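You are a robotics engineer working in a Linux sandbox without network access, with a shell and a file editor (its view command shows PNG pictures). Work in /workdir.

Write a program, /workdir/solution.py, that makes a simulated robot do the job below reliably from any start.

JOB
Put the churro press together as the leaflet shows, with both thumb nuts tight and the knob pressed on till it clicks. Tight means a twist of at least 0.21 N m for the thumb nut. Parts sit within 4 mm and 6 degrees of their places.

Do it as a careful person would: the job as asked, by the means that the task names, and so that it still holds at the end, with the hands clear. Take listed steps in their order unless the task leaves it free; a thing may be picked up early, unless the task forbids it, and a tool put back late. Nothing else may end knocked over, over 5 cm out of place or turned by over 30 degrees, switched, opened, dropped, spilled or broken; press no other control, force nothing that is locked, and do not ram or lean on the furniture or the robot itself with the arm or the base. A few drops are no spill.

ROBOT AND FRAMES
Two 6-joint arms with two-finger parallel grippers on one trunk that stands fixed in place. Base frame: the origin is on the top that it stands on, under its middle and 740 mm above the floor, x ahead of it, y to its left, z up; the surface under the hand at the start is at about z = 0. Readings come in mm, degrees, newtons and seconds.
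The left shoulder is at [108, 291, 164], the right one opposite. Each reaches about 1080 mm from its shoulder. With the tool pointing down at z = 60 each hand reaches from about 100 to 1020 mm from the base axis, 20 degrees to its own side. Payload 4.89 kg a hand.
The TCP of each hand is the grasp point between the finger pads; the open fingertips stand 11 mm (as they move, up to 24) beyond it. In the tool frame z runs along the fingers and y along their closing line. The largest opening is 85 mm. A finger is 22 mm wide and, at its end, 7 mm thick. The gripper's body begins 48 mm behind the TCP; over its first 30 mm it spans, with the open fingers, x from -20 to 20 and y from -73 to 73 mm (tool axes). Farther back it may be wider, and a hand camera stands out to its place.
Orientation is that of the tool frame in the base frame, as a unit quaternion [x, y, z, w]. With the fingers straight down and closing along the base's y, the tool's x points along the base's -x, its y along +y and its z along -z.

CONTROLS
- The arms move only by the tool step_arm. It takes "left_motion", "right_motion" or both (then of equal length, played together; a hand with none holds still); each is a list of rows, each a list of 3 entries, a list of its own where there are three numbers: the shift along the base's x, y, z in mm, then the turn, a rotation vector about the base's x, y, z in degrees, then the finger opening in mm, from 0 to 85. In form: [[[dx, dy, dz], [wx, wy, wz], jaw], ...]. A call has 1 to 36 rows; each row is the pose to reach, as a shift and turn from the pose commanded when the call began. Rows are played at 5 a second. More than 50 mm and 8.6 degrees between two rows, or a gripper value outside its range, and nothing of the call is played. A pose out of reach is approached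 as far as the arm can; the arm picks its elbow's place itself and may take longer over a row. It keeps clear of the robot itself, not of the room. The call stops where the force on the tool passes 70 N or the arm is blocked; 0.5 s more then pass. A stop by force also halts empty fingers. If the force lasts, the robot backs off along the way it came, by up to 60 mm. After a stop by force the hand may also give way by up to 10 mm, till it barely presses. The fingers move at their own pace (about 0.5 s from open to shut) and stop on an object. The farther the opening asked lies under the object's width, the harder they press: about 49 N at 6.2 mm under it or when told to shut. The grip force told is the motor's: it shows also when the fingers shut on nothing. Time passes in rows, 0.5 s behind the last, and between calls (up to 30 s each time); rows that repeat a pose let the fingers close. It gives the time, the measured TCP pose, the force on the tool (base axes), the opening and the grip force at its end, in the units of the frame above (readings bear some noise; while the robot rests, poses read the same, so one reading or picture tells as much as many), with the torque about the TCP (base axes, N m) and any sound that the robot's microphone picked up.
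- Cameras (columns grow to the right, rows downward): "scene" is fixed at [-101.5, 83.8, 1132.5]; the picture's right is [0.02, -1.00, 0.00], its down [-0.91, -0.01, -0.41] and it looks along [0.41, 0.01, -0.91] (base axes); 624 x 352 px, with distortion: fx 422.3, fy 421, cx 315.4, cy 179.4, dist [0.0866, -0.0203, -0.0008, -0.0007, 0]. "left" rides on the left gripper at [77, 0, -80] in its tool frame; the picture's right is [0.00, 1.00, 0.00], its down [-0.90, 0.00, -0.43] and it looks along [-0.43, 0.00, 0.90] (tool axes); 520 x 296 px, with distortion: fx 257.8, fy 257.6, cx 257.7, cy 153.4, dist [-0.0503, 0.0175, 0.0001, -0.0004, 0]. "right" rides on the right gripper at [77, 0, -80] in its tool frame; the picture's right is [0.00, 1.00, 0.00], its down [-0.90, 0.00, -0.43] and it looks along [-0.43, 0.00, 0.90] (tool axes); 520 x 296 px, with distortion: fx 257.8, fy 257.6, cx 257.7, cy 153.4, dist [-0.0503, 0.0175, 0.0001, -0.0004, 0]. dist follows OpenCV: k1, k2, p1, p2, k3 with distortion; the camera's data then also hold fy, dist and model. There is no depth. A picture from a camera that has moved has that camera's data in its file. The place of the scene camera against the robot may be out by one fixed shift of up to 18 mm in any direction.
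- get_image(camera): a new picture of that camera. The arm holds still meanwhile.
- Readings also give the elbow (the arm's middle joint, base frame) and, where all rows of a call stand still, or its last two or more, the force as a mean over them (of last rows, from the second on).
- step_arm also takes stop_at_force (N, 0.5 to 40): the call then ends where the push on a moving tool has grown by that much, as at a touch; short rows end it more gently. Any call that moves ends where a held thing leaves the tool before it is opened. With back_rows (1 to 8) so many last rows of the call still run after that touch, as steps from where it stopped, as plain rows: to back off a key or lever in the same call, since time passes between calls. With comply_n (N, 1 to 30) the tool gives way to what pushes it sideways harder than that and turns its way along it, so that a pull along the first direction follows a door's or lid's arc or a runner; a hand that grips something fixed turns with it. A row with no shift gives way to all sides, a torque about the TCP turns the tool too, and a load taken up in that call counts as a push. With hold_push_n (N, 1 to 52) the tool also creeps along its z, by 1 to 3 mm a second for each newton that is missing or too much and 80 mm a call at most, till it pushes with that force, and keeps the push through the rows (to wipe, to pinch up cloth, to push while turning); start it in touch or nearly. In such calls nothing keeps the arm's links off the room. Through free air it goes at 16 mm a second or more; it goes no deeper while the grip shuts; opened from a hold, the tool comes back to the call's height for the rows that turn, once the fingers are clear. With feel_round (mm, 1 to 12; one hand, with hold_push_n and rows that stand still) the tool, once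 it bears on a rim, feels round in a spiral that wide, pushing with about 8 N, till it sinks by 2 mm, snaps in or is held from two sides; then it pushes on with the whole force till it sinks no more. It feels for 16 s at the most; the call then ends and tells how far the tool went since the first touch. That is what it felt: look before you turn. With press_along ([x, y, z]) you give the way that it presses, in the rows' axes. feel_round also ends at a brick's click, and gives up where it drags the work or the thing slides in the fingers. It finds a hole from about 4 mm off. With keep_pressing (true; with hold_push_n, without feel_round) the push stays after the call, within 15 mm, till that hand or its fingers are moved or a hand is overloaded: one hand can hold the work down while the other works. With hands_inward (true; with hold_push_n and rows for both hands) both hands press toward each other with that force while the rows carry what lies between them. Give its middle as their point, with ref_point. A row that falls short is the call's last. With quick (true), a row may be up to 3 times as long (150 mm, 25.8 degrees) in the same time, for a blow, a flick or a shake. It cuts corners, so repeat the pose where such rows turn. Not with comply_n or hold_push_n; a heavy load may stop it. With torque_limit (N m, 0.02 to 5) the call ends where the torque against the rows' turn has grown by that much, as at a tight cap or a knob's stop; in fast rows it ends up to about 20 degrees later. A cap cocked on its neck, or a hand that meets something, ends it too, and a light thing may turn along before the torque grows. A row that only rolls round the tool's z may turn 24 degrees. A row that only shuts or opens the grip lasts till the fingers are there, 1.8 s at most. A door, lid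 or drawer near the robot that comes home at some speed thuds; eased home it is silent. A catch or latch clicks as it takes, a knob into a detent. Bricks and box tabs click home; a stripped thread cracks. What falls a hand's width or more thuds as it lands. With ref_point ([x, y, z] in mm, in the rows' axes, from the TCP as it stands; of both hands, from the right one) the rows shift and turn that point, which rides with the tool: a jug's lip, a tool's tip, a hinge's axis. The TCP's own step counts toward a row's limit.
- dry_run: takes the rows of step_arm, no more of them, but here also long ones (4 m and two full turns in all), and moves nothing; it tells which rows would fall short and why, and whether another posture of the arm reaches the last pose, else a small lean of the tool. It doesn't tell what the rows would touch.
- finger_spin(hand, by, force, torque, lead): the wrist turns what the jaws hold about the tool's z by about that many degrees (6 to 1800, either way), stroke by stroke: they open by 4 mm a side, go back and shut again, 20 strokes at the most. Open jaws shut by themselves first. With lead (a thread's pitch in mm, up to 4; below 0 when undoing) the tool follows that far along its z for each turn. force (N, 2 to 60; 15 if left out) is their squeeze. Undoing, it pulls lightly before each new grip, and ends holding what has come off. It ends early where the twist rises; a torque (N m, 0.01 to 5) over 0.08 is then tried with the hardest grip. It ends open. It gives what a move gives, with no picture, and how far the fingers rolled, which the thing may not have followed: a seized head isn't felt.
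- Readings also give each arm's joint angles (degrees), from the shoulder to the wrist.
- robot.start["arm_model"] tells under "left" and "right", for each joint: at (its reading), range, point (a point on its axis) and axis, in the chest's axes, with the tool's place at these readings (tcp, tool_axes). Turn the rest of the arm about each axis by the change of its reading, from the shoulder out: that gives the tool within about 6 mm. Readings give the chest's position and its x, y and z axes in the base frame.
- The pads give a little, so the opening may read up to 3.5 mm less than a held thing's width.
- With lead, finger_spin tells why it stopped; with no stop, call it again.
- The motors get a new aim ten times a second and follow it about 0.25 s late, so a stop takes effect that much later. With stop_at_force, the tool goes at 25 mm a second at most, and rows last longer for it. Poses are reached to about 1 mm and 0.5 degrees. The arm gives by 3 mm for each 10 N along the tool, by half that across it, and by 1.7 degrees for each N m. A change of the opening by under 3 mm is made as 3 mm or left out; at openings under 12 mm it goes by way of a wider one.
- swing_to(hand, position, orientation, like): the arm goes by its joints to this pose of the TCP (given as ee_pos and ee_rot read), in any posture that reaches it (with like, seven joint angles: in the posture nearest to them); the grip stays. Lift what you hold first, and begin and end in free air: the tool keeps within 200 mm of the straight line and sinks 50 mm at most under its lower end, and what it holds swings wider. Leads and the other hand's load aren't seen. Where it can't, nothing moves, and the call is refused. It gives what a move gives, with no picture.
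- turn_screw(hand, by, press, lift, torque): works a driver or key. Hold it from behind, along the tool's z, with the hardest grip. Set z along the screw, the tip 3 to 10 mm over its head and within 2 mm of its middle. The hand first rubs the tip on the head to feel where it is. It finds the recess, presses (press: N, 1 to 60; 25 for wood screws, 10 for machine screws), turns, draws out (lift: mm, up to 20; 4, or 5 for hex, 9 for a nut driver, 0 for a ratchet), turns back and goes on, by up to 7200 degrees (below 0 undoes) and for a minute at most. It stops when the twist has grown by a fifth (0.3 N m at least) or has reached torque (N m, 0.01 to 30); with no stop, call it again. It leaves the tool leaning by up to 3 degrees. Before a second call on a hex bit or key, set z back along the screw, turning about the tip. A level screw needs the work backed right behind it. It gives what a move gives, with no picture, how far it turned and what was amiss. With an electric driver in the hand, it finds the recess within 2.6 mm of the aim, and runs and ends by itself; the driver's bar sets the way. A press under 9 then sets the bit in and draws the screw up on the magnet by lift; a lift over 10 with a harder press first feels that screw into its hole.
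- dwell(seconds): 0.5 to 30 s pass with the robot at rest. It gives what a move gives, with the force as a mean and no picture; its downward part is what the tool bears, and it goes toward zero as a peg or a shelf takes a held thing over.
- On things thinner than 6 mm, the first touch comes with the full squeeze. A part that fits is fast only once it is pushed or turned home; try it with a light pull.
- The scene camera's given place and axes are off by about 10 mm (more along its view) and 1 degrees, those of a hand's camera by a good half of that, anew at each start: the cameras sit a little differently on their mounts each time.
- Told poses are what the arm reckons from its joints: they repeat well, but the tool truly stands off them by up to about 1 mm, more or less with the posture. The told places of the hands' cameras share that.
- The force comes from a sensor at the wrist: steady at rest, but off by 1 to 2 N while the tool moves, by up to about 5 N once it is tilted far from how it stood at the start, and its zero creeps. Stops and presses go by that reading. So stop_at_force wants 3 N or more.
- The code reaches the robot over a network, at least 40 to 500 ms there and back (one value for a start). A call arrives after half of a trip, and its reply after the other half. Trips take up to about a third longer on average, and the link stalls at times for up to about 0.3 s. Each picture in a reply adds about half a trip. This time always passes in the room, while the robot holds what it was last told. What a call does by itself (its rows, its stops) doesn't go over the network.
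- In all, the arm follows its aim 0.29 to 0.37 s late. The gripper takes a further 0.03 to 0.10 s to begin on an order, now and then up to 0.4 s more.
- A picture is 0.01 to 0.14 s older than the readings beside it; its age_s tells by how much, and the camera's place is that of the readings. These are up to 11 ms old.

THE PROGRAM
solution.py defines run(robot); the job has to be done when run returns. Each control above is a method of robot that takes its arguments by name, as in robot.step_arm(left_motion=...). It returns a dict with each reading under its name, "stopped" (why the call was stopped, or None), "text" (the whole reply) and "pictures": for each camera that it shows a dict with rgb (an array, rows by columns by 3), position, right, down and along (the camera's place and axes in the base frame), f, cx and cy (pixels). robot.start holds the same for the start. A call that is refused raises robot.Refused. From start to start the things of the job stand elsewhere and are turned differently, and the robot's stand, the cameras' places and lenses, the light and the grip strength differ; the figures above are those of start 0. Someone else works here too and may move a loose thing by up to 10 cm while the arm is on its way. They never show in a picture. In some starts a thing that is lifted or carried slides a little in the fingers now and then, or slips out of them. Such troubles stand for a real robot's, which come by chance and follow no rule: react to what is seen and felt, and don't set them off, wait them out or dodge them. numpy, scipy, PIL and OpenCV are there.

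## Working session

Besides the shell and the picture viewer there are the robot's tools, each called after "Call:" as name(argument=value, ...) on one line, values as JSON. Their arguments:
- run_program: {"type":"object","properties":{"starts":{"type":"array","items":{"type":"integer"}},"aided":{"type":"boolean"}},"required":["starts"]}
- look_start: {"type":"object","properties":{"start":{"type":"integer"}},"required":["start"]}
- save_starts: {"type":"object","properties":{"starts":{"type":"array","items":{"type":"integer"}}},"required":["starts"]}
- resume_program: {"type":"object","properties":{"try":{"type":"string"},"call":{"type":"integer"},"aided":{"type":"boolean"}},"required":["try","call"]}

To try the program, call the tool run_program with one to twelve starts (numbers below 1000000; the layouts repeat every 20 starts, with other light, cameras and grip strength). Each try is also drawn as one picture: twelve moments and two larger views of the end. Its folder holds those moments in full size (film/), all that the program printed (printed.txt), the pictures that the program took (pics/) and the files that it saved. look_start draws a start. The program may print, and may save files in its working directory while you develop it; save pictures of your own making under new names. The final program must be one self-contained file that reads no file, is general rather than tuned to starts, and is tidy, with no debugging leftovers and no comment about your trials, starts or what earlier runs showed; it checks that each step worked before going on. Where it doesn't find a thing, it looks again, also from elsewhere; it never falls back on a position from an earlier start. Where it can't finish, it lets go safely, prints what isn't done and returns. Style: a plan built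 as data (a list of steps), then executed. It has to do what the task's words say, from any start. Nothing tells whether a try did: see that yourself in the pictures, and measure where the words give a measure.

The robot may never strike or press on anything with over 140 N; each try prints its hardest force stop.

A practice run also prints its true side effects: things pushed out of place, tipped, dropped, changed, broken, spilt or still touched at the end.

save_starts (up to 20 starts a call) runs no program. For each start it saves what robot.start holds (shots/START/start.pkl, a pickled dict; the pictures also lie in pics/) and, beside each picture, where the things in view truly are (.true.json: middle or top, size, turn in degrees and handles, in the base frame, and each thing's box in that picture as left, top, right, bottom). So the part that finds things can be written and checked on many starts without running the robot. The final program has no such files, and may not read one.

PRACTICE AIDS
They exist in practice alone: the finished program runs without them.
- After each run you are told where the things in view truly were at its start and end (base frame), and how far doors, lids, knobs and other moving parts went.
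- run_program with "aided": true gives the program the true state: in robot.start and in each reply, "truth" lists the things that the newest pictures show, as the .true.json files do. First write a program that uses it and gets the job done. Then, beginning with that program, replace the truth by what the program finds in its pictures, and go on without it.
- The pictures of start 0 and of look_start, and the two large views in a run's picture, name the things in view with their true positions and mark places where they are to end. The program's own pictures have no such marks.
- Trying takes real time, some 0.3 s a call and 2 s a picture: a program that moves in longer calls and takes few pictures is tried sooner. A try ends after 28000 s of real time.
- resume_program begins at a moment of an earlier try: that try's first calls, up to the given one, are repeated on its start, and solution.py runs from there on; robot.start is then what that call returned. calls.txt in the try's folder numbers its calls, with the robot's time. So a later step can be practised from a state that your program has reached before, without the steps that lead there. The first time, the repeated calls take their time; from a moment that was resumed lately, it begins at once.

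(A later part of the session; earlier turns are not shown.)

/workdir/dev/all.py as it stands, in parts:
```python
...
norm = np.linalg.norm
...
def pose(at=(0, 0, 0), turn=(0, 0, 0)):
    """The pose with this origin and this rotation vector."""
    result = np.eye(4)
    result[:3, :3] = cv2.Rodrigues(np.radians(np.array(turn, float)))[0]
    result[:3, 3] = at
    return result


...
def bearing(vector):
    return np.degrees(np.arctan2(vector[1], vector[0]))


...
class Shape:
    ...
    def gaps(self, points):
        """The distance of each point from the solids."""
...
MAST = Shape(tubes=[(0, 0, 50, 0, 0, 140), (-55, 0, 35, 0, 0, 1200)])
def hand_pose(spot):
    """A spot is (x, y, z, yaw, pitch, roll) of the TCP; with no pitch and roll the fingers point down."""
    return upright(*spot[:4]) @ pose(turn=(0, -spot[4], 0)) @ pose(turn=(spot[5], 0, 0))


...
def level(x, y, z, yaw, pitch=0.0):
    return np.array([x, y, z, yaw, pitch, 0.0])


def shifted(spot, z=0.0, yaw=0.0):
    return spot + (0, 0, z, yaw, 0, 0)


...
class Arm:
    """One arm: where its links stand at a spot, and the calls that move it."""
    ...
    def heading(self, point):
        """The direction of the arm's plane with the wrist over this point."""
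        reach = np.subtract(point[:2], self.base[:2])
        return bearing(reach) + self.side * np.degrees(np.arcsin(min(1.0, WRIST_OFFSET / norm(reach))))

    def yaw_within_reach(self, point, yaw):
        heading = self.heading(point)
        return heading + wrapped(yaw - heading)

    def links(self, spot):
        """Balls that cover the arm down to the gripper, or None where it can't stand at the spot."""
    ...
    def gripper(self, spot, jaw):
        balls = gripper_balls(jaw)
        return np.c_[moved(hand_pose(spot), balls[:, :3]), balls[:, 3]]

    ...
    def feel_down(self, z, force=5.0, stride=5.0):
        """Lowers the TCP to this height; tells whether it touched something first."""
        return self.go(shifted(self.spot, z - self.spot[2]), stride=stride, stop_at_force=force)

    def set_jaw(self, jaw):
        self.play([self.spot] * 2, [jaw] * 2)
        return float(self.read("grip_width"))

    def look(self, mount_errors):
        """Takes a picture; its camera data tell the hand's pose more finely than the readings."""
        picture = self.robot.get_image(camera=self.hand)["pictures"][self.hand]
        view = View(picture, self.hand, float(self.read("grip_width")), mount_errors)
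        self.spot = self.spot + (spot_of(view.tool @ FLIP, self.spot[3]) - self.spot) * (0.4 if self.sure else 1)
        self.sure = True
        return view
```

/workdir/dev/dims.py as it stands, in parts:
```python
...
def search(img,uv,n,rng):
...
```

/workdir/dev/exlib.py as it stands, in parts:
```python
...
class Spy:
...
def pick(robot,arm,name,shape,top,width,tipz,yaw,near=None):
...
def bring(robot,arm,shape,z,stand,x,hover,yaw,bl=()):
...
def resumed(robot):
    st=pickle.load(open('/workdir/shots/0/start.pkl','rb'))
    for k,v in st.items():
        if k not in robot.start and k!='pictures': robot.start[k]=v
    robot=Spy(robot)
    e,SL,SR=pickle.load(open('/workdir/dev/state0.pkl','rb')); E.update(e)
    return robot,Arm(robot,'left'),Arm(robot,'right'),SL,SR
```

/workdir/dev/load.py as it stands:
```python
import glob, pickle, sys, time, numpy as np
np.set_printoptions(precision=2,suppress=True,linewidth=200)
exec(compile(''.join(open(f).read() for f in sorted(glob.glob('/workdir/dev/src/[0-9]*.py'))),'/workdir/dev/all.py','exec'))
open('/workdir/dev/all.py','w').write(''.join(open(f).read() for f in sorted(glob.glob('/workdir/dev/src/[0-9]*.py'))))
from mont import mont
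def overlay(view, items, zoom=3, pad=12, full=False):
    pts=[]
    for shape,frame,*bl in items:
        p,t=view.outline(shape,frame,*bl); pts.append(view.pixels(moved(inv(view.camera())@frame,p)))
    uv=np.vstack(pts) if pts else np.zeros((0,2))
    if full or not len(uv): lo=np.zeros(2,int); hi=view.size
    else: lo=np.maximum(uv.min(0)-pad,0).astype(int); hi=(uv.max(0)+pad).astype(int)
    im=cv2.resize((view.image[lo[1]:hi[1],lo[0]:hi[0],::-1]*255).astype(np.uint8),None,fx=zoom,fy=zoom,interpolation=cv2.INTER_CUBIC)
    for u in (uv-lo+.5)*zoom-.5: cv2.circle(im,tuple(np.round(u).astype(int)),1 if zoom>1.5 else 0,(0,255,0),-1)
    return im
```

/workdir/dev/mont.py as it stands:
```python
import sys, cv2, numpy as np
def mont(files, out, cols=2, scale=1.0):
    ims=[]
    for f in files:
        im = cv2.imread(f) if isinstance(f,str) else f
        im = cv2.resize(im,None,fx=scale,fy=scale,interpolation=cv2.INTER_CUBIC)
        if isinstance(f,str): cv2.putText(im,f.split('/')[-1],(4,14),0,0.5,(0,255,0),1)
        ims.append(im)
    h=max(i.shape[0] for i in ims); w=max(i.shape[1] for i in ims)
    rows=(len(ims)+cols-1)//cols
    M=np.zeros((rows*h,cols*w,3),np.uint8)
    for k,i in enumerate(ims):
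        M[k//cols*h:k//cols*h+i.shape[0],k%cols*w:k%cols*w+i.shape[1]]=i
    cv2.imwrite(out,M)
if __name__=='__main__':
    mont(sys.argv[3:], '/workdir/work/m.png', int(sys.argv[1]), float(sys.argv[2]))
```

```bash
cd /workdir; cat > solution.py <<'E'
import sys; sys.path.insert(0, '/workdir/dev')
from exlib import *
import re
def rows(arm,path):
    start, back = arm.spot, hand_pose(arm.spot)[:3, :3].T
    return [[(s[:3]-start[:3]).tolist(), Rotation.from_matrix(hand_pose(s)[:3,:3]@back).as_rotvec(degrees=True).tolist(), arm.jaw] for s in path]
def run(robot):
    robot=Spy(robot); L,R=Arm(robot,'left'),Arm(robot,'right'); rng=np.random.default_rng(0); out=[]
    for arm,other,parks in ((L,R,[(450,-330,400,0),(570,-600,310,-30),(560,-420,310,0)]),(R,L,[(450,330,400,0),(570,600,310,30),(560,420,310,0)])):
        arm.go(level(300,arm.side*250,400,-arm.side*40))
        for p in parks:
            other.go(level(*p))
            for k in range(30):
                z=rng.choice([40,150,310,400]); a=np.array([rng.uniform(200,350),arm.side*rng.uniform(-300,200)])
                b=np.array([rng.uniform(-80,60),arm.side*rng.uniform(-330,100)]) if k%3 else np.array([rng.uniform(0,400),-arm.side*450])
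                dy=rng.uniform(-150,150)
                s0=level(*a,z,arm.heading(a)+dy); s1=level(*b,z,arm.heading(b)+dy)
                path=[(arm.spot+s0)/2]+[s0+(s1-s0)*i/34 for i in range(35)]
                try: r=robot.dry_run(**{arm.hand+'_motion':rows(arm,path)})
                except robot.Refused as e: print(e); continue
                if k<3: print({k:v for k,v in r.items() if k!='truth'})
                out.append((arm.hand,other.spot.copy(),path,r['text']))
    pickle.dump(out,open('/workdir/dev/dry.pkl','wb'))
E
```

```text
(no output)
```

Call:
run_program(starts=[0], aided=true)

```text
start 0: the program ran to its end; ended at 58 s after 188 calls; force stops 0; side effects: none; picture: runs/011_start0/film.png
truly, at the start (base frame, mm): star nozzle middle [288.0, 293.0, 12.0], turned 153.0 degrees; press barrel middle [307.0, -115.0, 50.0], turned 32.0 degrees; plunger middle [304.0, 215.0, 83.0], turned -88.0 degrees; yoke bar middle [15.0, -195.0, 6.0], turned -138.0 degrees; thumb nut middle [250.0, -255.0, 8.0], turned 95.0 degrees; thumb nut middle [377.0, 12.0, 8.0], turned -134.0 degrees; plunger knob middle [104.0, -47.0, 17.0], turned 132.0 degrees; leaflet middle [546.0, 27.0, 133.0], turned -92.0 degrees
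truly, at the end (base frame, mm): star nozzle middle [288.0, 293.0, 12.0], turned 153.0 degrees; press barrel middle [307.0, -115.0, 50.0], turned 32.0 degrees; plunger middle [304.0, 215.0, 83.0], turned -88.0 degrees; yoke bar middle [15.0, -195.0, 6.0], turned -138.0 degrees; thumb nut middle [250.0, -255.0, 8.0], turned 95.0 degrees; thumb nut middle [377.0, 12.0, 8.0], turned -134.0 degrees; plunger knob middle [104.0, -47.0, 17.0], turned 132.0 degrees
fall short: row 9, 10, 11, 12, 13, 14, 15, 16, 17, 18, 19, 20, 21, 22, 23, 24, 25, 26, 27, 28, 29, 30, 31, 32, 33, 34, 35, 36 (row 9: the arm would meet the other arm; short by 9.0 mm and 1.0 degrees; another posture of the arm reaches the last pose)', 'right hand would fall short': 'row 9, 10, 11, 12, 13, 14, 15, 16, 17, 18, 19, 20, 21, 22, 23, 24, 25, 26, 27, 28, 29, 30, 31, 32, 33, 34, 35, 36 (row 9: the arm would meet the other arm; short by 9.0 mm and 1.0 degrees; another posture of the arm reaches the last pose)', 'pictures': {}}
  51.2 step_arm l  [559.6, 419.9, 309.6] F [0.2, 0.4, 1.0] T [-0.06, 0.02, 0.01] w 85.2 0.0  
{'stopped': None, 'text': 'right hand would fall short: row 12, 13, 14, 15, 16, 17, 18, 19, 20, 21, 22, 23, 24, 25, 26, 27, 28, 29, 30, 31, 32, 33, 34, 35, 36 (row 12: the arm would meet the other arm; short by 9.0 mm and 1.0 degrees; no clear posture reaches the last pose from here)', 'right hand would fall short': 'row 12, 13, 14, 15, 16, 17, 18, 19, 20, 21, 22, 23, 24, 25, 26, 27, 28, 29, 30, 31, 32, 33, 34, 35, 36 (row 12: the arm would meet the other arm; short by 9.0 mm and 1.0 degrees; no clear posture reaches the last pose from here)', 'pictures': {}}
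{'stopped': None, 'text': 'right hand would fall short: row 2, 3, 4, 5, 6, 7, 8, 9, 10, 11, 12, 13, 14, 15, 16, 17, 18, 19, 20, 21, 22, 23, 24, 25, 26, 27, 28, 29, 30, 31, 32, 33, 34, 35, 36 (row 2: the arm would meet the other arm; short by 83.0 mm and 5.0 degrees; no clear posture reaches the last pose from here)', 'right hand would fall short': 'row 2, 3, 4, 5, 6, 7, 8, 9, 10, 11, 12, 13, 14, 15, 16, 17, 18, 19, 20, 21, 22, 23, 24, 25, 26, 27, 28, 29, 30, 31, 32, 33, 34, 35, 36 (row 2: the arm would meet the other arm; short by 83.0 mm and 5.0 degrees; no clear posture reaches the last pose from here)', 'pictures': {}}
{'stopped': None, 'text': 'right hand would fall short: row 19, 20, 21, 22, 23, 24, 25, 26, 27, 28, 29, 30, 31, 32, 33, 34, 35, 36 (row 19: the arm would meet the other arm; short by 8.0 mm and 1.0 degrees; no clear posture reaches the last pose from here; it does with the tool turned by [2.0, -30.0, 0.0] degrees about the base axes)', 'right hand would fall short': 'row 19, 20, 21, 22, 23, 24, 25, 26, 27, 28, 29, 30, 31, 32, 33, 34, 35, 36 (row 19: the arm would meet the other arm; short by 8.0 mm and 1.0 degrees; no clear posture reaches the last pose from here; it does with the tool turned by [2.0, -30.0, 0.0] degrees about the base axes)', 'pictures': {}}
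```

```bash
cd /workdir; cat > dev/t2.py <<'E'
from load import *
import re
class Rb: start=pickle.load(open('/workdir/shots/0/start.pkl','rb'))
A={h:Arm(Rb,h) for h in ('left','right')}
D=pickle.load(open('/workdir/dev/dry.pkl','rb'))
def balls(a,s):
    l=a.links(s)
    return None if l is None else np.vstack([l,a.gripper(s,85)])
res={}
for h,os,path,text in D:
    a=A[h]; o=A['left' if h=='right' else 'right']
    m=re.search(r'\(row (\d+): ([^;]*);',text)
    if not m: res.setdefault('ok',[]).append(0); continue
    k=int(m[1])-1
    if k<2: continue
    b=balls(a,path[k-1]); ob=balls(o,os)
    if b is None: continue
    if 'other' in m[2]:
        g=norm(b[:,None,:3]-ob[None,:,:3],axis=2)-b[:,None,3]-ob[None,:,3]; i,j=np.unravel_index(g.argmin(),g.shape)
        print('other',h,path[k-1][:4].round(),round(g.min()),b[i].round(),ob[j].round())
    else:
        g=MAST.gaps(b[:,:3])-b[:,3]
        print(m[2],h,path[k-1][:4].round(),round(g.min()),b[g.argmin()].round())
print(len(res['ok']))
E
cd dev; python t2.py | sort
```

```text
32
joint 6 at its end (1 is at the shoulder) left [  70.  -68.  400. -220.] 18 [ 41.  28. 642.  46.]
other left [  36. -157.   40.   34.] 18 [  61. -206.  122.   11.] [ 100. -276.  164.   62.]
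other left [  41. -153.  150.  -88.] 39 [  42. -195.  244.   17.] [  96. -287.  241.   50.]
other left [  66. -133.  150.   45.] 25 [ 104. -180.  187.   11.] [ 100. -276.  164.   62.]
other left [  70. -148.  150.  -52.] 26 [  26. -190.  187.   11.] [  77. -271.  164.   62.]
other left [  99. -120.  400.   24.] 54 [  23. -153.  492.   21.] [ -13. -273.  500.   50.]
other left [ 104. -133.  310.   46.] 34 [  46. -193.  402.   21.] [  93. -286.  396.   50.]
other left [ 120. -328.  400. -182.] 11 [ 120. -328.  611.   44.] [ 112. -426.  603.   44.]
other left [ 132. -160.   40. -159.] 15 [ 147. -214.  122.   11.] [ 100. -276.  164.   62.]
other left [ 146. -143.  150. -170.] 18 [ 151. -203.  187.   11.] [ 100. -276.  164.   62.]
other left [ 146. -172.   40. -161.] 12 [ 107. -186.  152.   17.] [  77. -271.  164.   62.]
other left [ 152. -235.  400.    1.] 15 [  69. -236.  492.   21.] [  -3. -274.  463.   50.]
other left [ 177. -127.   40.   49.] 11 [ 122. -190.  132.   21.] [ 100. -276.  164.   62.]
other left [ 186. -173.   40.   88.] 29 [ 184. -256.  132.   21.] [  77. -271.  164.   62.]
other left [ 190. -165.  150.   40.] 23 [ 126. -218.  242.   21.] [  56. -281.  239.   50.]
other left [ 190. -178.  310. -111.] 34 [ 190. -178.  552.   46.] [  92. -273.  589.   62.]
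other left [ 196. -182.  310.   22.] 7 [ 119. -213.  402.   21.] [  93. -286.  396.   50.]
other left [ 212. -218.  400.  -32.] 24 [ 175. -266.  437.   11.] [  92. -286.  434.   50.]
other left [ 212. -360.  310. -124.] 13 [ 212. -360.  552.   46.] [ 207. -437.  620.   44.]
other left [ 220. -203.  400. -142.] 41 [ 220. -203.  581.   44.] [  92. -273.  589.   62.]
other left [ 221. -194.  150.  -39.] 17 [ 179. -238.  187.   11.] [ 100. -276.  164.   62.]
other left [ 221. -211.  310.   20.] -3 [ 142. -240.  402.   21.] [  93. -286.  396.   50.]
other left [ 235. -269.  150.  -81.] 27 [ 174. -273.  187.   11.] [  77. -271.  164.   62.]
other left [ 243. -197.  310. -176.] 34 [ 243. -197.  552.   46.] [ 171. -314.  588.   62.]
other left [ 265. -224.   40.   38.] 21 [ 199. -274.  132.   21.] [ 100. -276.  164.   62.]
other left [ 268. -209.  400.   90.] 37 [ 268. -209.  581.   44.] [ 171. -314.  588.   62.]
other left [ 275. -352.   40. -155.] 5 [ 232. -261.  282.   46.] [ 145. -310.  280.   50.]
other left [ 278. -283.   40.  -31.] 7 [ 207. -240.  132.   21.] [ 144. -295.  164.   62.]
other left [ 281. -247.  400. -150.] 7 [ 281. -247.  642.   46.] [ 351. -319.  642.   46.]
other left [ 284. -214.  150.   56.] 29 [ 238. -284.  242.   21.] [ 142. -309.  241.   50.]
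other left [ 284. -235.  310. -148.] 34 [ 284. -235.  552.   46.] [ 171. -314.  588.   62.]
other left [ 290. -245.   40.   -5.] 9 [ 208. -238.  132.   21.] [ 144. -295.  164.   62.]
other left [ 310. -383.  150.  -63.] 25 [ 385. -234.  392.   46.] [ 446. -278.  407.    6.]
other left [ 318. -377.  150.   23.] 24 [ 392. -226.  392.   46.] [ 444. -270.  437.   11.]
other left [ 329. -371.  150. -167.] 23 [ 401. -220.  392.   46.] [ 444. -270.  437.   11.]
other right [ 45. 262. 310.  85.] 7 [106. 263. 347.  11.] [150. 314. 357.  50.]
other right [ 49. 148.  40. 171.] 20 [ 64. 201. 122.  11.] [100. 275. 164.  62.]
other right [ 65. 153. 310.  97.] 26 [ 60. 195. 404.  17.] [ 17. 276. 388.  50.]
other right [ 69. 145.  40. 145.] 17 [ 95. 194. 122.  11.] [ 77. 271. 164.  62.]
other right [ 75. 144. 150.  75.] 33 [ 86. 185. 244.  17.] [ 56. 281. 239.  50.]
other right [ 78. 164. 310.  61.] 17 [ 28. 199. 347.  11.] [ 27. 277. 351.  50.]
other right [ 89. 172. 310.  32.] 1 [ 62. 226. 347.  11.] [ 27. 277. 351.  50.]
other right [109. 136. 400.  32.] 32 [109. 136. 581.  44.] [ 92. 273. 589.  62.]
other right [115. 255. 310. -55.] 0 [ 68. 323. 402.  21.] [ 17. 276. 388.  50.]
other right [126. 143. 400.  47.] 29 [126. 143. 581.  44.] [ 92. 273. 589.  62.]
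other right [127. 159. 150.  91.] 35 [ 79. 165. 187.  11.] [ 77. 271. 164.  62.]
other right [129. 121. 150. -62.] 22 [ 90. 194. 242.  21.] [ 56. 281. 239.  50.]
other right [137. 198. 310. -28.] -9 [ 64. 237. 402.  21.] [ 17. 276. 388.  50.]
other right [139. 127. 400.  96.] 48 [139. 127. 581.  44.] [ 92. 273. 589.  62.]
other right [140. 138. 150. 184.] 20 [130. 197. 187.  11.] [ 77. 271. 164.  62.]
other right [140. 149.  40.  25.] 19 [111. 197. 122.  11.] [ 77. 271. 164.  62.]
other right [154. 240. 310.  -2.] -6 [ 71. 242. 402.  21.] [ 17. 276. 388.  50.]
other right [171. 161. 400. 209.] 26 [136. 210. 437.  11.] [ 92. 285. 434.  50.]
other right [199. 171. 150. 160.] 26 [214. 229. 187.  11.] [144. 295. 164.  62.]
other right [201. 194. 150.  45.] 15 [154. 233. 187.  11.] [ 77. 271. 164.  62.]
other right [206. 226.  40. 191.] 23 [164. 218. 152.  17.] [ 77. 271. 164.  62.]
other right [210. 183. 150.  72.] 17 [154. 207. 187.  11.] [100. 275. 164.  62.]
other right [217. 191. 150. 137.] 32 [187. 220. 244.  17.] [142. 309. 241.  50.]
other right [220. 194. 150. 126.] 30 [196. 228. 244.  17.] [142. 309. 241.  50.]
other right [220. 273. 400. -55.] 22 [193. 212. 642.  46.] [ 92. 273. 589.  62.]
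other right [226. 335.  40. -34.] 7 [188. 242. 282.  46.] [ 95. 286. 280.  50.]
other right [228. 188.  40. 200.] 20 [204. 237. 122.  11.] [144. 295. 164.  62.]
other right [235. 197.  40.  62.] 18 [190. 229. 122.  11.] [144. 295. 164.  62.]
other right [242. 270. 310. 178.] 34 [213. 210. 552.  46.] [ 92. 273. 589.  62.]
other right [249. 202. 150. -31.] 21 [178. 245. 242.  21.] [ 96. 287. 241.  50.]
other right [249. 238. 150.  91.] 23 [188. 243. 187.  11.] [100. 275. 164.  62.]
other right [257. 239.  40. 133.] 11 [229. 269. 152.  17.] [144. 295. 164.  62.]
other right [257. 309. 310. -33.] 31 [214. 219. 552.  46.] [ 92. 273. 589.  62.]
other right [264. 213. 310.  -7.] 27 [182. 223. 402.  21.] [152. 315. 395.  50.]
other right [264. 251.  40. 137.] 13 [234. 280. 152.  17.] [144. 295. 164.  62.]
other right [271. 277.  40. 133.] 21 [242. 307. 152.  17.] [144. 295. 164.  62.]
other right [274. 245. 400.  36.] 15 [274. 245. 642.  46.] [351. 319. 642.  46.]
other right [282. 290.  40. 112.] 24 [229. 274. 122.  11.] [144. 295. 164.  62.]
other right [298. 232. 150. -31.] 20 [227. 276. 242.  21.] [142. 309. 241.  50.]
other right [328. 259. 310. -44.] 16 [328. 259. 491.  44.] [367. 330. 492.  21.]
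other right [331. 325. 310. 176.] 31 [282. 238. 552.  46.] [171. 314. 588.  62.]
other right [340. 364. 150. -66.] 24 [409. 212. 392.  46.] [444. 270. 437.  11.]
other right [349. 268. 310.  43.] -1 [349. 268. 491.  44.] [367. 330. 492.  21.]
the arm would meet the robot's body left [   4.   42.  310. -202.] -14 [-25. -11. 347.  11.]
the arm would meet the robot's body left [  1. -63. 150.  67.] -35 [-10.   3. 392.  46.]
the arm would meet the robot's body left [  30.   39.  150. -168.] -1 [ 46.  -4. 143.   4.]
the arm would meet the robot's body left [  30.  -31.  310. -100.] -16 [-28. -14. 347.  11.]
the arm would meet the robot's body left [  34.  -75.  150. -147.] -10 [ 12.  22. 392.  46.]
the arm would meet the robot's body left [  40.   15.  150. -158.] 3 [  0.  -1. 244.  17.]
the arm would meet the robot's body left [  42. -124.   40.  -10.] -1 [ 21. -26. 282.  46.]
the arm would meet the robot's body left [  44. -133.   40.  -76.] -13 [ 24. -52. 132.  21.]
the arm would meet the robot's body left [  6.  84. 310.  50.] -34 [-48.  21. 402.  21.]
the arm would meet the robot's body left [  66.  -39.  150. -107.] -1 [ 24. -19. 143.   4.]
the arm would meet the robot's body left [  70.   -9.   40. -189.] -23 [ 29.  -3. 134.  17.]
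the arm would meet the robot's body left [  72.   43.   40. -116.] -13 [ 54.   6. 134.  17.]
the arm would meet the robot's body left [  79.   17.   40. -196.] -20 [ 38.  28. 134.  17.]
the arm would meet the robot's body left [  88.   29.   40. -207.] -1 [ 56. -23.  77.  11.]
the arm would meet the robot's body left [ -14.   18.  400. -164.] -46 [-54.   6. 494.  17.]
the arm would meet the robot's body left [ -20.    2.  400. -206.] -46 [-20.   2. 642.  46.]
the arm would meet the robot's body left [ -6.   5. 400. -60.] -32 [ -6.   5. 642.  46.]
the arm would meet the robot's body left [ 107.  -32.   40. -110.] -10 [ 48. -17.  77.  11.]
the arm would meet the robot's body left [ 22. -20. 150. -58.] -10 [ 15.  12. 392.  46.]
the arm would meet the robot's body left [ 55.  12. 150. -55.] -1 [ 14.  -9. 143.   4.]
the arm would meet the robot's body left [ 65.  42. 150. -52.] -1 [ 24.  20. 143.   4.]
the arm would meet the robot's body left [ 66. -34. 150.  56.] -1 [ 24. -15. 143.   4.]
the arm would meet the robot's body left [ 78. -80.  40.  53.] -10 [ 34. -39.  77.  11.]
the arm would meet the robot's body left [ 82. -48.  40. -47.] -29 [ 25.  13. 132.  21.]
the arm would meet the robot's body left [ 88. -15.  40. -53.] -7 [ 38.  51. 132.  21.]
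the arm would meet the robot's body left [-11.  83. 310. -29.] -12 [-35.  28. 347.  11.]
the arm would meet the robot's body left [-35.  91. 310.   7.] -9 [-33.  30. 347.  11.]
the arm would meet the robot's body left [104.  13.  40.  -6.] -29 [ 22.  22. 132.  21.]
the arm would meet the robot's body left [110. -17.  40.  78.] -11 [ 49. -10.  77.  11.]
the arm would meet the robot's body right [  4.   5. 310. 157.] -23 [-35.  21. 404.  17.]
the arm would meet the robot's body right [  4.  81. 150. 103.] -34 [-12. -18. 392.  46.]
the arm would meet the robot's body right [  4. 139. 150. 119.] -21 [-10.  40. 392.  46.]
the arm would meet the robot's body right [ -2. -34. 310. 197.] -18 [ -2. -34. 552.  46.]
the arm would meet the robot's body right [ -2. -39. 310.  11.] -16 [ -2. -39. 552.  46.]
the arm would meet the robot's body right [ 10.   6. 310. 203.] -23 [-28. -11. 404.  17.]
the arm would meet the robot's body right [ 20.  44. 310. 134.] -18 [-27.   6. 347.  11.]
the arm would meet the robot's body right [ 20.  65. 310.  44.] -39 [-40.   8. 402.  21.]
the arm would meet the robot's body right [ 24. -49. 150. 183.] -1 [ 28.  -3. 143.   4.]
the arm would meet the robot's body right [ 56.  -3. 150.  54.] -1 [ 15.  18. 143.   4.]
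the arm would meet the robot's body right [ 65.  39. 150. -53.] -1 [ 24.  17. 143.   4.]
the arm would meet the robot's body right [ 70. -30.  40. 179.] -23 [ 28. -29. 134.  17.]
the arm would meet the robot's body right [ 72.  40.  40. 177.] -15 [ 30.  42. 134.  17.]
the arm would meet the robot's body right [ 75.   9. 150.  99.] -1 [ 30.  -5. 143.   4.]
the arm would meet the robot's body right [ 86.  -2. 150.   8.] 4 [  4. -14. 242.  21.]
the arm would meet the robot's body right [-14.  17. 400. 186.] -41 [-19. -16. 642.  46.]
the arm would meet the robot's body right [-30.  67. 310.  84.] -62 [-36.   1. 552.  46.]
the arm would meet the robot's body right [205. 425.  40. 166.] -3 [ 36. -24. 378.  62.]
the arm would meet the robot's body right [45. 92. 40. 15.] -4 [ 22.  -5. 282.  46.]
```

```bash
cd /workdir; cut -c1-200 runs/010_start0/printed.txt | head -14; sed -n 86,104p runs/010_start0/calls.txt
```

```text
  176.5 step_arm r  [570.0, -600.1, 149.3] F [-0.1, 0.0, 0.1] T [0.0, -0.01, -0.01] w 65.6 0.1  
  177.9 step_arm l  [258.8, 50.5, 395.3] F [0.0, 0.7, 0.6] T [-0.1, -0.02, -0.02] w 40.0 0.1  
  180.5 step_arm l  [149.7, -100.5, 400.1] F [-0.3, 1.3, 1.2] T [-0.16, -0.02, -0.01] w 40.0 0.1  
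  183.6 step_arm l  [14.4, -194.5, 330.5] F [0.0, 0.5, 0.7] T [-0.08, -0.01, 0.01] w 40.0 0.1  
  184.9 step_arm l  [14.9, -194.7, 330.3] F [-0.4, 0.7, 1.0] T [-0.1, -0.05, 0.01] w 56.0 0.2  
  186.9 step_arm l  [15.1, -195.0, 82.2] F [-0.3, 0.3, 0.9] T [-0.05, -0.06, 0.0] w 56.0 0.0  
FIT yoke bar [  14.83 -194.11 -137.6 ] [15.0, -195.0, 6.0] -138.0 (np.float64(0.904405671890602), 197)
  188.3 step_arm l  [15.0, -193.9, 44.1] F [-0.1, 0.5, 0.8] T [-0.07, -0.04, 0.02] w 56.0 0.1  
MOVED [0.0, -136.0, 6.0]
  189.7 step_arm l  [8.2, -169.6, 44.2] F [-0.1, 0.1, 0.6] T [0.0, -0.04, -0.01] w 56.0 0.0  {'left hand out of reach, approached as far as the arm can': "row 1 (row 1: the arm would meet the robot's 
MOVED [-4.0, -122.0, 6.0]
  191.0 step_arm l  [8.2, -169.7, 44.1] F [-0.2, 0.0, 0.7] T [0.01, -0.05, 0.0] w 56.0 0.0  {'left hand out of reach, approached as far as the arm can': "row 1 (row 1: the arm would meet the robot's b
FIT yoke bar [  -2.93 -121.1  -141.12] [-4.0, -122.0, 6.0] -141.0 (np.float64(0.877486607265166), 250)
  192.4 step_arm l  [8.2, -169.7, 44.2] F [-0.2, 0.0, 0.8] T [0.01, -0.06, 0.0] w 56.0 0.1  {'left hand out of reach, approached as far as the arm can': "row 1 (row 1: the arm would meet the robot's b
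86 165.7 s step_arm
87 168.5 s step_arm
88 169.9 s step_arm
89 173.1 s step_arm
90 176.5 s step_arm
91 177.9 s step_arm
92 180.5 s step_arm
93 180.8 s get_image
94 183.6 s step_arm
95 184.9 s step_arm
96 186.9 s step_arm
97 187.2 s get_image
98 188.3 s step_arm
99 188.6 s get_image
100 189.7 s step_arm
101 189.9 s get_image
102 191.0 s step_arm
103 191.2 s get_image
104 192.4 s step_arm
```

```bash
cd /workdir; cat > solution.py <<'E'
import sys; sys.path.insert(0, '/workdir/dev')
from exlib import *
def run(robot):
  robot,L,R,SL,SR=resumed(robot)
  try:
    L.go(shifted(L.spot,300),level(200,-50,380,-90),level(420,350,380,0))
    R.go(shifted(R.spot,180),level(350,-300,330,20),level(120,-140,330,39)); R.look(E)
    z=pick(robot,R,'yoke bar',YOKE,12,32,2.5,39)
    R.go(level(150,-100,330,60))
    yaw=R.yaw_within_reach(SR[:3,3],bearing(SR[:,0]))
    dz=bring(robot,R,YOKE,z,SR,0,252,yaw,[(BARREL,SR@pose((0,0,79))),(PLUNGER,SR@pose((0,0,79)))])
    R.look(E)
    for b,stride in ((236,1),(205,4),(172,1)):
        if R.feel_down(dz+b,stride=stride): break
        R.look(E)
    print('bottom at',R.spot[2]-dz); R.look(E)
  finally:
    pickle.dump(robot.shots,open('shots.pkl','wb'))
E
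```

```text
(no output)
```

Call:
resume_program(try="010_start0", call=102, aided=true)

```text
start 0: the program ran to its end; ended at 240 s after 27 calls; force stops 0; side effects: churro yoke is still touched; picture: runs/012_start0/film.png
truly, at the start (base frame, mm): star nozzle middle [288.0, 293.0, 12.0], turned 153.0 degrees; press barrel middle [307.0, -115.0, 50.0], turned 32.0 degrees; plunger middle [304.0, 215.0, 83.0], turned -88.0 degrees; yoke bar middle [15.0, -195.0, 6.0], turned -138.0 degrees; thumb nut middle [250.0, -255.0, 8.0], turned 95.0 degrees; thumb nut middle [377.0, 12.0, 8.0], turned -134.0 degrees; plunger knob middle [104.0, -47.0, 17.0], turned 132.0 degrees; leaflet middle [546.0, 27.0, 133.0], turned -92.0 degrees
truly, at the end (base frame, mm): press barrel middle [260.0, 50.0, 129.0], turned 88.0 degrees; plunger middle [260.0, 49.0, 162.0], turned -81.0 degrees; yoke bar middle [260.0, 50.0, 186.0], turned -90.0 degrees; thumb nut middle [250.0, -255.0, 8.0], turned 95.0 degrees; thumb nut middle [377.0, 12.0, 8.0], turned -134.0 degrees; plunger knob middle [104.0, -47.0, 17.0], turned 132.0 degrees; wooden ring middle [180.0, 220.0, 10.0], turned -90.0 degrees; leaflet middle [546.0, 27.0, 133.0], turned -92.0 degrees
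  197.0 step_arm l  [420.1, 350.1, 380.4] F [-0.4, -0.1, 0.9] T [0.01, -0.09, 0.01] w 56.0 0.0  
  202.0 step_arm r  [119.7, -140.6, 329.9] F [0.4, -0.1, 0.0] T [0.02, 0.05, -0.01] w 65.6 0.1  
  203.9 step_arm r  [-4.1, -122.5, 329.8] F [0.2, -0.4, 0.1] T [0.09, 0.05, -0.03] w 65.6 0.0  
  205.3 step_arm r  [-3.9, -122.5, 329.8] F [0.0, -0.1, 0.1] T [0.04, 0.02, -0.03] w 56.4 0.1  
  207.3 step_arm r  [-4.7, -121.7, 82.5] F [-0.2, -0.5, 0.4] T [0.08, -0.04, -0.01] w 56.4 0.0  
FIT yoke bar [  -3.32 -122.22 -141.36] [-4.0, -122.0, 6.0] -141.0 (np.float64(0.9197997766555804), 176)
  208.7 step_arm r  [-3.5, -121.7, 44.2] F [0.0, 0.1, 0.7] T [0.0, 0.01, 0.0] w 56.4 0.1  
FIT yoke bar [  -3.5  -121.84 -141.31] [-4.0, -122.0, 6.0] -141.0 (np.float64(0.9087625597570592), 216)
  210.1 step_arm r  [-3.5, -121.1, 44.3] F [0.0, 0.0, -0.2] T [0.01, 0.0, -0.02] w 56.4 0.1  
  211.7 step_arm r {'stop_at_force': 5.0} [-3.6, -120.9, 26.5] F [0.0, 0.1, 0.4] T [-0.01, 0.03, -0.02] w 56.4 0.1  
  213.9 step_arm r  [-3.5, -121.0, 26.5] F [-0.8, -2.3, 5.8] T [-0.14, -0.1, -0.03] w 32.0 48.5  
  215.6 step_arm r  [-3.9, -121.9, 56.2] F [-0.1, 0.2, -1.5] T [-0.01, -0.02, -0.03] w 32.0 48.5  
  218.2 step_arm r  [-3.5, -121.4, 306.2] F [0.1, -0.2, -1.5] T [0.02, 0.0, -0.04] w 32.0 48.3  
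  219.8 step_arm r  [150.5, -99.9, 329.7] F [-0.6, 0.1, -1.7] T [-0.03, -0.07, -0.01] w 32.0 48.6  
  222.2 step_arm r  [260.4, 49.4, 296.3] F [-0.3, -0.5, -1.5] T [0.06, -0.04, -0.02] w 32.0 48.8  
  223.9 step_arm r {'stop_at_force': 5.0} [260.6, 49.7, 278.3] F [-0.5, 0.0, -1.0] T [0.0, -0.07, -0.02] w 32.0 48.5  
HELD [ 0.05  0.06 -1.11  0.11  0.61  0.06] (np.float64(0.7709447387565292), 140)
STAND [-0.11  0.3   0.    0.09] (np.float64(0.7639581273121402), 100)
AIM [260.63  49.28 279.73  89.89   0.61  -0.11] [-0.07 -0.23  1.48 -0.    0.67 -0.16]
  225.3 step_arm r  [260.7, 49.3, 279.4] F [-0.4, -0.2, -1.4] T [0.03, -0.07, -0.01] w 32.0 48.0  
  229.7 step_arm r {'stop_at_force': 5.0} [260.7, 49.4, 263.9] F [-0.1, -0.1, -0.9] T [0.01, -0.03, 0.0] w 32.0 48.5  
  232.4 step_arm r {'stop_at_force': 5.0} [260.9, 49.4, 233.0] F [-0.1, 0.0, -0.9] T [-0.02, -0.02, -0.01] w 32.0 48.5  
  239.7 step_arm r {'stop_at_force': 5.0} [261.0, 49.2, 206.1] F [0.3, 0.5, 0.3] T [-0.08, -0.01, 0.01] w 32.0 48.6 stopped in row 31 (right hand): the force on the tool changed by as much as was asked; the commanded 
bottom at 178.3721859078751
```

```bash
cd /workdir; tail -3 runs/012_start0/calls.txt; cat > solution.py <<'E'
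import sys; sys.path.insert(0, '/workdir/dev')
from exlib import *
def run(robot):
  robot,L,R,SL,SR=resumed(robot)
  try:
    R.set_jaw(50); R.go(shifted(R.spot,90),stop_at_force=10); R.look(E)
    z=pick(robot,R,'thumb nut',NUT,15,29.6,4,30,np.array([250,-255]))
    bl=[(BARREL,SR@pose((0,0,79))),(PLUNGER,SR@pose((0,0,79))),(YOKE,SR@pose((0,0,179)))]
    dz=bring(robot,R,NUT,z,SR,-52,212,90,bl)
    R.look(E)
    R.feel_down(dz+188,stride=1)
    print('bottom at',R.spot[2]-dz, dz); R.look(E); print([t for t in robot.truth if 'nut' in t['name']])
    R.go(R.spot)
  finally:
    pickle.dump(robot.shots,open('shots.pkl','wb'))
E
```

```text
127 232.6 s get_image
128 239.7 s step_arm
129 239.9 s get_image
```

Call:
resume_program(try="012_start0", call=128, aided=true)

```text
start 0: the program ran to its end; ended at 276 s after 23 calls; force stops 0; side effects: churro nut is still touched; picture: runs/013_start0/film.png
truly, at the start (base frame, mm): star nozzle middle [288.0, 293.0, 12.0], turned 153.0 degrees; press barrel middle [307.0, -115.0, 50.0], turned 32.0 degrees; plunger middle [304.0, 215.0, 83.0], turned -88.0 degrees; yoke bar middle [15.0, -195.0, 6.0], turned -138.0 degrees; thumb nut middle [250.0, -255.0, 8.0], turned 95.0 degrees; thumb nut middle [377.0, 12.0, 8.0], turned -134.0 degrees; plunger knob middle [104.0, -47.0, 17.0], turned 132.0 degrees; leaflet middle [546.0, 27.0, 133.0], turned -92.0 degrees
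truly, at the end (base frame, mm): press barrel middle [260.0, 50.0, 129.0], turned 87.0 degrees; plunger middle [260.0, 49.0, 162.0], turned -84.0 degrees; yoke bar middle [65.0, -149.0, 6.0], turned 29.0 degrees; thumb nut middle [260.0, -2.0, 206.0], turned 163.0 degrees; thumb nut middle [377.0, 12.0, 8.0], turned -134.0 degrees; plunger knob middle [92.0, -47.0, 17.0], turned 71.0 degrees; leaflet middle [546.0, 27.0, 133.0], turned -92.0 degrees; wooden ring middle [180.0, 220.0, 10.0], turned -90.0 degrees
  241.8 step_arm r  [260.5, 49.7, 199.6] F [-0.3, 0.2, 0.0] T [-0.04, -0.04, 0.01] w 50.4 0.0  
  246.2 step_arm r {'stop_at_force': 10} [260.2, 49.1, 289.7] F [-0.2, -0.2, -0.6] T [0.01, -0.03, -0.04] w 50.4 0.1  
  249.1 step_arm r  [249.2, -254.7, 330.3] F [0.0, 0.0, -0.1] T [-0.01, 0.02, -0.02] w 50.4 0.1  
  250.3 step_arm r  [249.4, -254.7, 330.3] F [0.0, 0.1, -0.1] T [-0.01, 0.02, -0.04] w 53.6 0.0  
  252.4 step_arm r  [249.1, -254.3, 85.1] F [0.2, 0.0, 0.3] T [0.01, 0.01, 0.0] w 53.6 0.0  
FIT thumb nut [ 250.45 -255.6    95.01] [250.0, -255.0, 8.0] 95.0 (np.float64(0.787988263176998), 86)
  253.7 step_arm r  [250.2, -256.0, 47.5] F [-0.2, 0.1, 0.1] T [-0.02, -0.04, -0.02] w 53.6 0.0  
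FIT thumb nut [ 250.86 -255.56   97.94] [250.0, -255.0, 8.0] 95.0 (np.float64(0.8029253764303462), 106)
  255.1 step_arm r  [250.2, -255.8, 47.2] F [0.2, 0.1, 0.1] T [-0.01, 0.03, -0.02] w 53.6 0.1  
  256.7 step_arm r {'stop_at_force': 5.0} [250.3, -255.7, 28.2] F [0.2, -0.1, 0.3] T [0.02, 0.04, -0.01] w 53.6 0.1  
  258.7 step_arm r  [250.3, -255.7, 28.3] F [-0.2, 0.0, 0.5] T [-0.04, 0.0, -0.01] w 29.6 48.0  
  260.4 step_arm r  [250.1, -255.9, 58.4] F [0.0, 0.1, -0.8] T [0.01, 0.0, -0.03] w 29.6 47.8  
  263.0 step_arm r  [250.9, -255.6, 308.9] F [0.1, 0.3, -1.4] T [-0.05, -0.01, -0.04] w 29.6 47.7  
  265.8 step_arm r  [260.6, -2.1, 297.6] F [-0.1, 0.0, -0.9] T [0.0, -0.02, -0.03] w 29.2 45.5  
  269.1 step_arm r {'stop_at_force': 5.0} [260.9, -2.1, 240.0] F [-0.3, 0.0, -0.2] T [-0.01, -0.02, 0.0] w 29.2 45.8  
HELD [ 0.47  0.   -0.35  0.09  0.85 -0.  ] (np.float64(0.5657190249772874), 73)
STAND [0.06 0.09 0.1  0.14] (np.float64(0.742480102333788), 166)
AIM [260.7   -3.06 240.73  90.     0.85  -0.09] [-0.15 -0.62  0.76 -0.04  0.87 -0.1 ]
  270.6 step_arm r  [260.8, -2.8, 240.8] F [-0.2, 0.5, -0.1] T [-0.06, -0.02, -0.01] w 29.2 45.6  
  275.0 step_arm r {'stop_at_force': 5.0} [260.6, -3.3, 227.6] F [0.3, 0.0, 0.3] T [-0.01, 0.05, -0.03] w 29.2 45.2 stopped in row 17 (right hand): the force on the tool changed by as much as was asked; the commanded 
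bottom at 198.86992417370323 28.73007582629677
[{'name': 'thumb nut', 'centre': [260.0, -2.0, 206.0], 'size': [30.0, 30.0, 15.0], 'yaw': 163.0, 'tilt': 0, 'foot_top_z': [199.0, 214.0]}, {'name': 'thumb nut', 'centre': [377.0, 12.0, 8.0], 'size': [30.0, 30.0, 15.0], 'yaw': -134.0, 'tilt': 0, 'foot_top_z': [0.0, 15.0]}]
  276.3 step_arm r  [260.6, -3.3, 227.6] F [0.2, -0.2, 0.6] T [0.03, 0.07, -0.04] w 29.2 45.3
```

View /workdir/runs/013_start0/film.png

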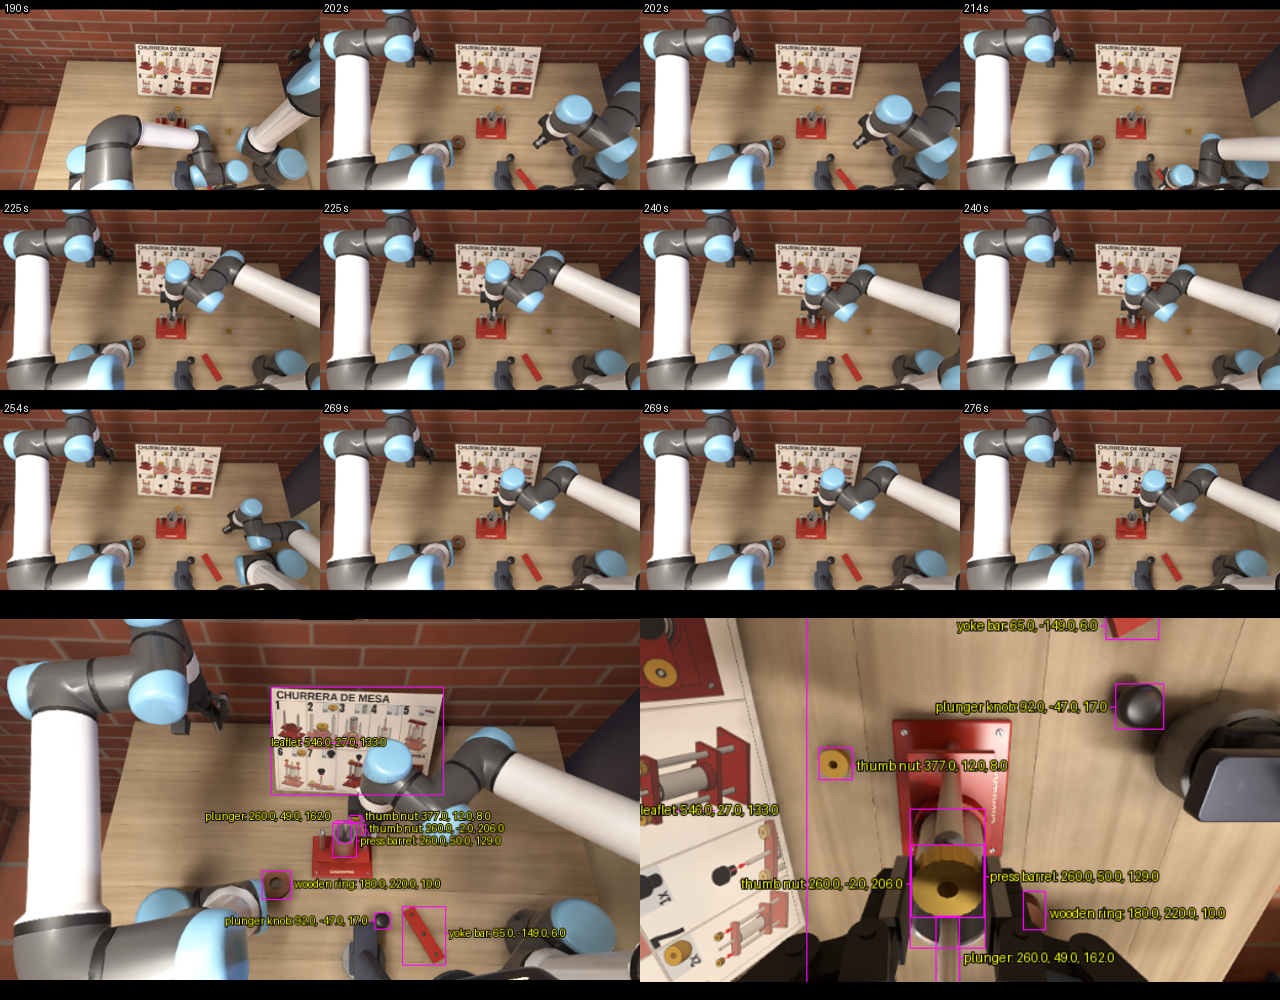

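```bash
cd /workdir; ls runs/013_start0/pics | tr '\n' ' '; sed -n 100,132p runs/013_start0/calls.txt; diff <(head -128 runs/013_start0/calls.txt) <(head -128 runs/012_start0/calls.txt) | head -30
```

```text
163_right.json 163_right.png 167_right.json 167_right.png 170_right.json 170_right.png 174_right.json 174_right.png 180_right.json 180_right.png 182_right.json 182_right.png 184_right.json 184_right.png 100 189.7 s step_arm
101 189.9 s get_image
102 191.0 s step_arm
103 197.0 s step_arm
104 202.0 s step_arm
105 202.2 s get_image
106 203.9 s step_arm
107 205.3 s step_arm
108 207.3 s step_arm
109 207.6 s get_image
110 208.7 s step_arm
111 208.9 s get_image
112 210.1 s step_arm
113 211.7 s step_arm
114 213.9 s step_arm
115 214.1 s get_image
116 215.6 s step_arm
117 218.2 s step_arm
118 219.8 s step_arm
119 222.1 s step_arm
120 223.8 s step_arm
121 224.0 s get_image
122 225.2 s step_arm
123 225.4 s get_image
124 229.6 s step_arm
125 229.8 s get_image
126 232.3 s step_arm
127 232.5 s get_image
128 240.2 s step_arm
129 241.8 s step_arm
130 246.2 s step_arm
131 246.4 s get_image
132 249.1 s step_arm
119,128c119,128
< 119 222.1 s step_arm
< 120 223.8 s step_arm
< 121 224.0 s get_image
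< 122 225.2 s step_arm
< 123 225.4 s get_image
< 124 229.6 s step_arm
< 125 229.8 s get_image
< 126 232.3 s step_arm
< 127 232.5 s get_image
< 128 240.2 s step_arm
---
> 119 222.2 s step_arm
> 120 223.9 s step_arm
> 121 224.1 s get_image
> 122 225.3 s step_arm
> 123 225.6 s get_image
> 124 229.7 s step_arm
> 125 229.9 s get_image
> 126 232.4 s step_arm
> 127 232.6 s get_image
> 128 239.7 s step_arm
```

```bash
cd /workdir; sed -i 's/    R.set_jaw(50); /    R.feel_down(199.7,stride=1); assert R.read("grip_width")>30\n    R.set_jaw(50); /' solution.py; cat solution.py
```

```text
import sys; sys.path.insert(0, '/workdir/dev')
from exlib import *
def run(robot):
  robot,L,R,SL,SR=resumed(robot)
  try:
    R.feel_down(199.7,stride=1); assert R.read("grip_width")>30
    R.set_jaw(50); R.go(shifted(R.spot,90),stop_at_force=10); R.look(E)
    z=pick(robot,R,'thumb nut',NUT,15,29.6,4,30,np.array([250,-255]))
    bl=[(BARREL,SR@pose((0,0,79))),(PLUNGER,SR@pose((0,0,79))),(YOKE,SR@pose((0,0,179)))]
    dz=bring(robot,R,NUT,z,SR,-52,212,90,bl)
    R.look(E)
    R.feel_down(dz+188,stride=1)
    print('bottom at',R.spot[2]-dz, dz); R.look(E); print([t for t in robot.truth if 'nut' in t['name']])
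    R.go(R.spot)
  finally:
    pickle.dump(robot.shots,open('shots.pkl','wb'))
```

Call:
resume_program(try="012_start0", call=126, aided=true)

```text
start 0: the program ran to its end; ended at 273 s after 24 calls; force stops 0; side effects: churro nut is still touched; picture: runs/014_start0/film.png
truly, at the start (base frame, mm): star nozzle middle [288.0, 293.0, 12.0], turned 153.0 degrees; press barrel middle [307.0, -115.0, 50.0], turned 32.0 degrees; plunger middle [304.0, 215.0, 83.0], turned -88.0 degrees; yoke bar middle [15.0, -195.0, 6.0], turned -138.0 degrees; thumb nut middle [250.0, -255.0, 8.0], turned 95.0 degrees; thumb nut middle [377.0, 12.0, 8.0], turned -134.0 degrees; plunger knob middle [104.0, -47.0, 17.0], turned 132.0 degrees; leaflet middle [546.0, 27.0, 133.0], turned -92.0 degrees
truly, at the end (base frame, mm): press barrel middle [260.0, 50.0, 129.0], turned 88.0 degrees; plunger middle [260.0, 49.0, 162.0], turned -80.0 degrees; yoke bar middle [260.0, 49.0, 185.0], turned -89.0 degrees; thumb nut middle [260.0, -2.0, 206.0], turned 161.0 degrees; thumb nut middle [377.0, 12.0, 8.0], turned -134.0 degrees; plunger knob middle [104.0, -47.0, 17.0], turned 132.0 degrees; leaflet middle [546.0, 27.0, 133.0], turned -92.0 degrees; wooden ring middle [180.0, 220.0, 10.0], turned -90.0 degrees
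 239.0 step_arm r  [260.7, 49.5, 213.7] F [0.1, -0.4, 0.3] T [0.02, 0.03, -0.03] w 50.4 0.0  
  243.4 step_arm r {'stop_at_force': 10} [260.1, 49.1, 303.6] F [-0.1, 0.1, 0.0] T [0.01, -0.02, -0.02] w 50.4 0.1  
  246.3 step_arm r  [249.2, -255.0, 329.6] F [-0.4, 0.0, 0.0] T [0.0, -0.03, -0.03] w 50.4 0.1  
  247.6 step_arm r  [249.3, -254.9, 329.6] F [-0.1, 0.4, -0.4] T [-0.06, 0.0, -0.02] w 53.6 0.0  
  249.6 step_arm r  [249.0, -254.8, 85.4] F [-0.2, -0.1, -0.1] T [0.0, 0.0, 0.01] w 53.6 0.0  
FIT thumb nut [ 250.48 -255.36   95.  ] [250.0, -255.0, 8.0] 95.0 (np.float64(0.7956566995882596), 86)
  250.9 step_arm r  [250.4, -255.7, 47.8] F [-0.3, 0.1, 0.4] T [0.01, -0.02, -0.02] w 53.6 0.1  
FIT thumb nut [ 250.53 -255.57   98.07] [250.0, -255.0, 8.0] 95.0 (np.float64(0.8181588112183904), 106)
  252.3 step_arm r  [250.1, -255.8, 47.5] F [-0.3, -0.1, 0.6] T [0.04, -0.03, -0.02] w 53.6 0.1  
  253.9 step_arm r {'stop_at_force': 5.0} [250.6, -255.8, 27.8] F [-0.1, -0.2, -0.2] T [0.03, 0.0, -0.02] w 53.6 0.1  
  255.9 step_arm r  [250.5, -255.8, 27.9] F [0.2, 0.1, -0.1] T [-0.01, 0.0, -0.01] w 29.6 48.1  
  257.6 step_arm r  [249.9, -255.7, 58.4] F [-0.2, 0.2, -1.3] T [-0.05, -0.03, -0.05] w 29.6 47.6  
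  260.2 step_arm r  [250.5, -256.0, 308.7] F [0.2, 0.0, -0.7] T [-0.01, 0.02, -0.01] w 29.6 46.9  
  263.0 step_arm r  [260.8, -2.3, 297.9] F [-0.1, 0.2, -0.7] T [-0.03, -0.05, -0.02] w 29.6 47.0  
  266.2 step_arm r {'stop_at_force': 5.0} [260.2, -2.5, 240.3] F [0.0, 0.1, -0.8] T [-0.01, 0.01, -0.01] w 29.6 47.1  
HELD [-0.06  0.    0.47 -0.05  0.97  0.  ] (np.float64(0.6201234576865186), 75)
STAND [0.2  0.04 0.12 0.08] (np.float64(0.728201339334862), 166)
AIM [260.7   -2.43 239.92  90.     0.97   0.05] [ 0.13  0.03 -0.22 -0.04  0.87  0.21]
  267.6 step_arm r  [260.2, -2.5, 240.2] F [-0.4, 0.1, -0.3] T [-0.02, -0.06, -0.03] w 29.6 46.8  
  271.8 step_arm r {'stop_at_force': 5.0} [260.6, -2.7, 226.9] F [-0.1, 0.1, 0.0] T [-0.03, -0.03, 0.02] w 29.2 46.2 stopped in row 15 (right hand): the force on the tool changed by as much as was asked; the commanded 
bottom at 198.97921930868634 27.920780691313666
[{'name': 'thumb nut', 'centre': [260.0, -2.0, 206.0], 'size': [30.0, 30.0, 15.0], 'yaw': 161.0, 'tilt': 0, 'foot_top_z': [199.0, 214.0]}, {'name': 'thumb nut', 'centre': [377.0, 12.0, 8.0], 'size': [30.0, 30.0, 15.0], 'yaw': -134.0, 'tilt': 0, 'foot_top_z': [0.0, 15.0]}]
  273.1 step_arm r  [260.6, -2.7, 226.9] F [0.1, 0.2, 0.1] T [-0.02, 0.03, 0.0] w 29.2 46.4
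```

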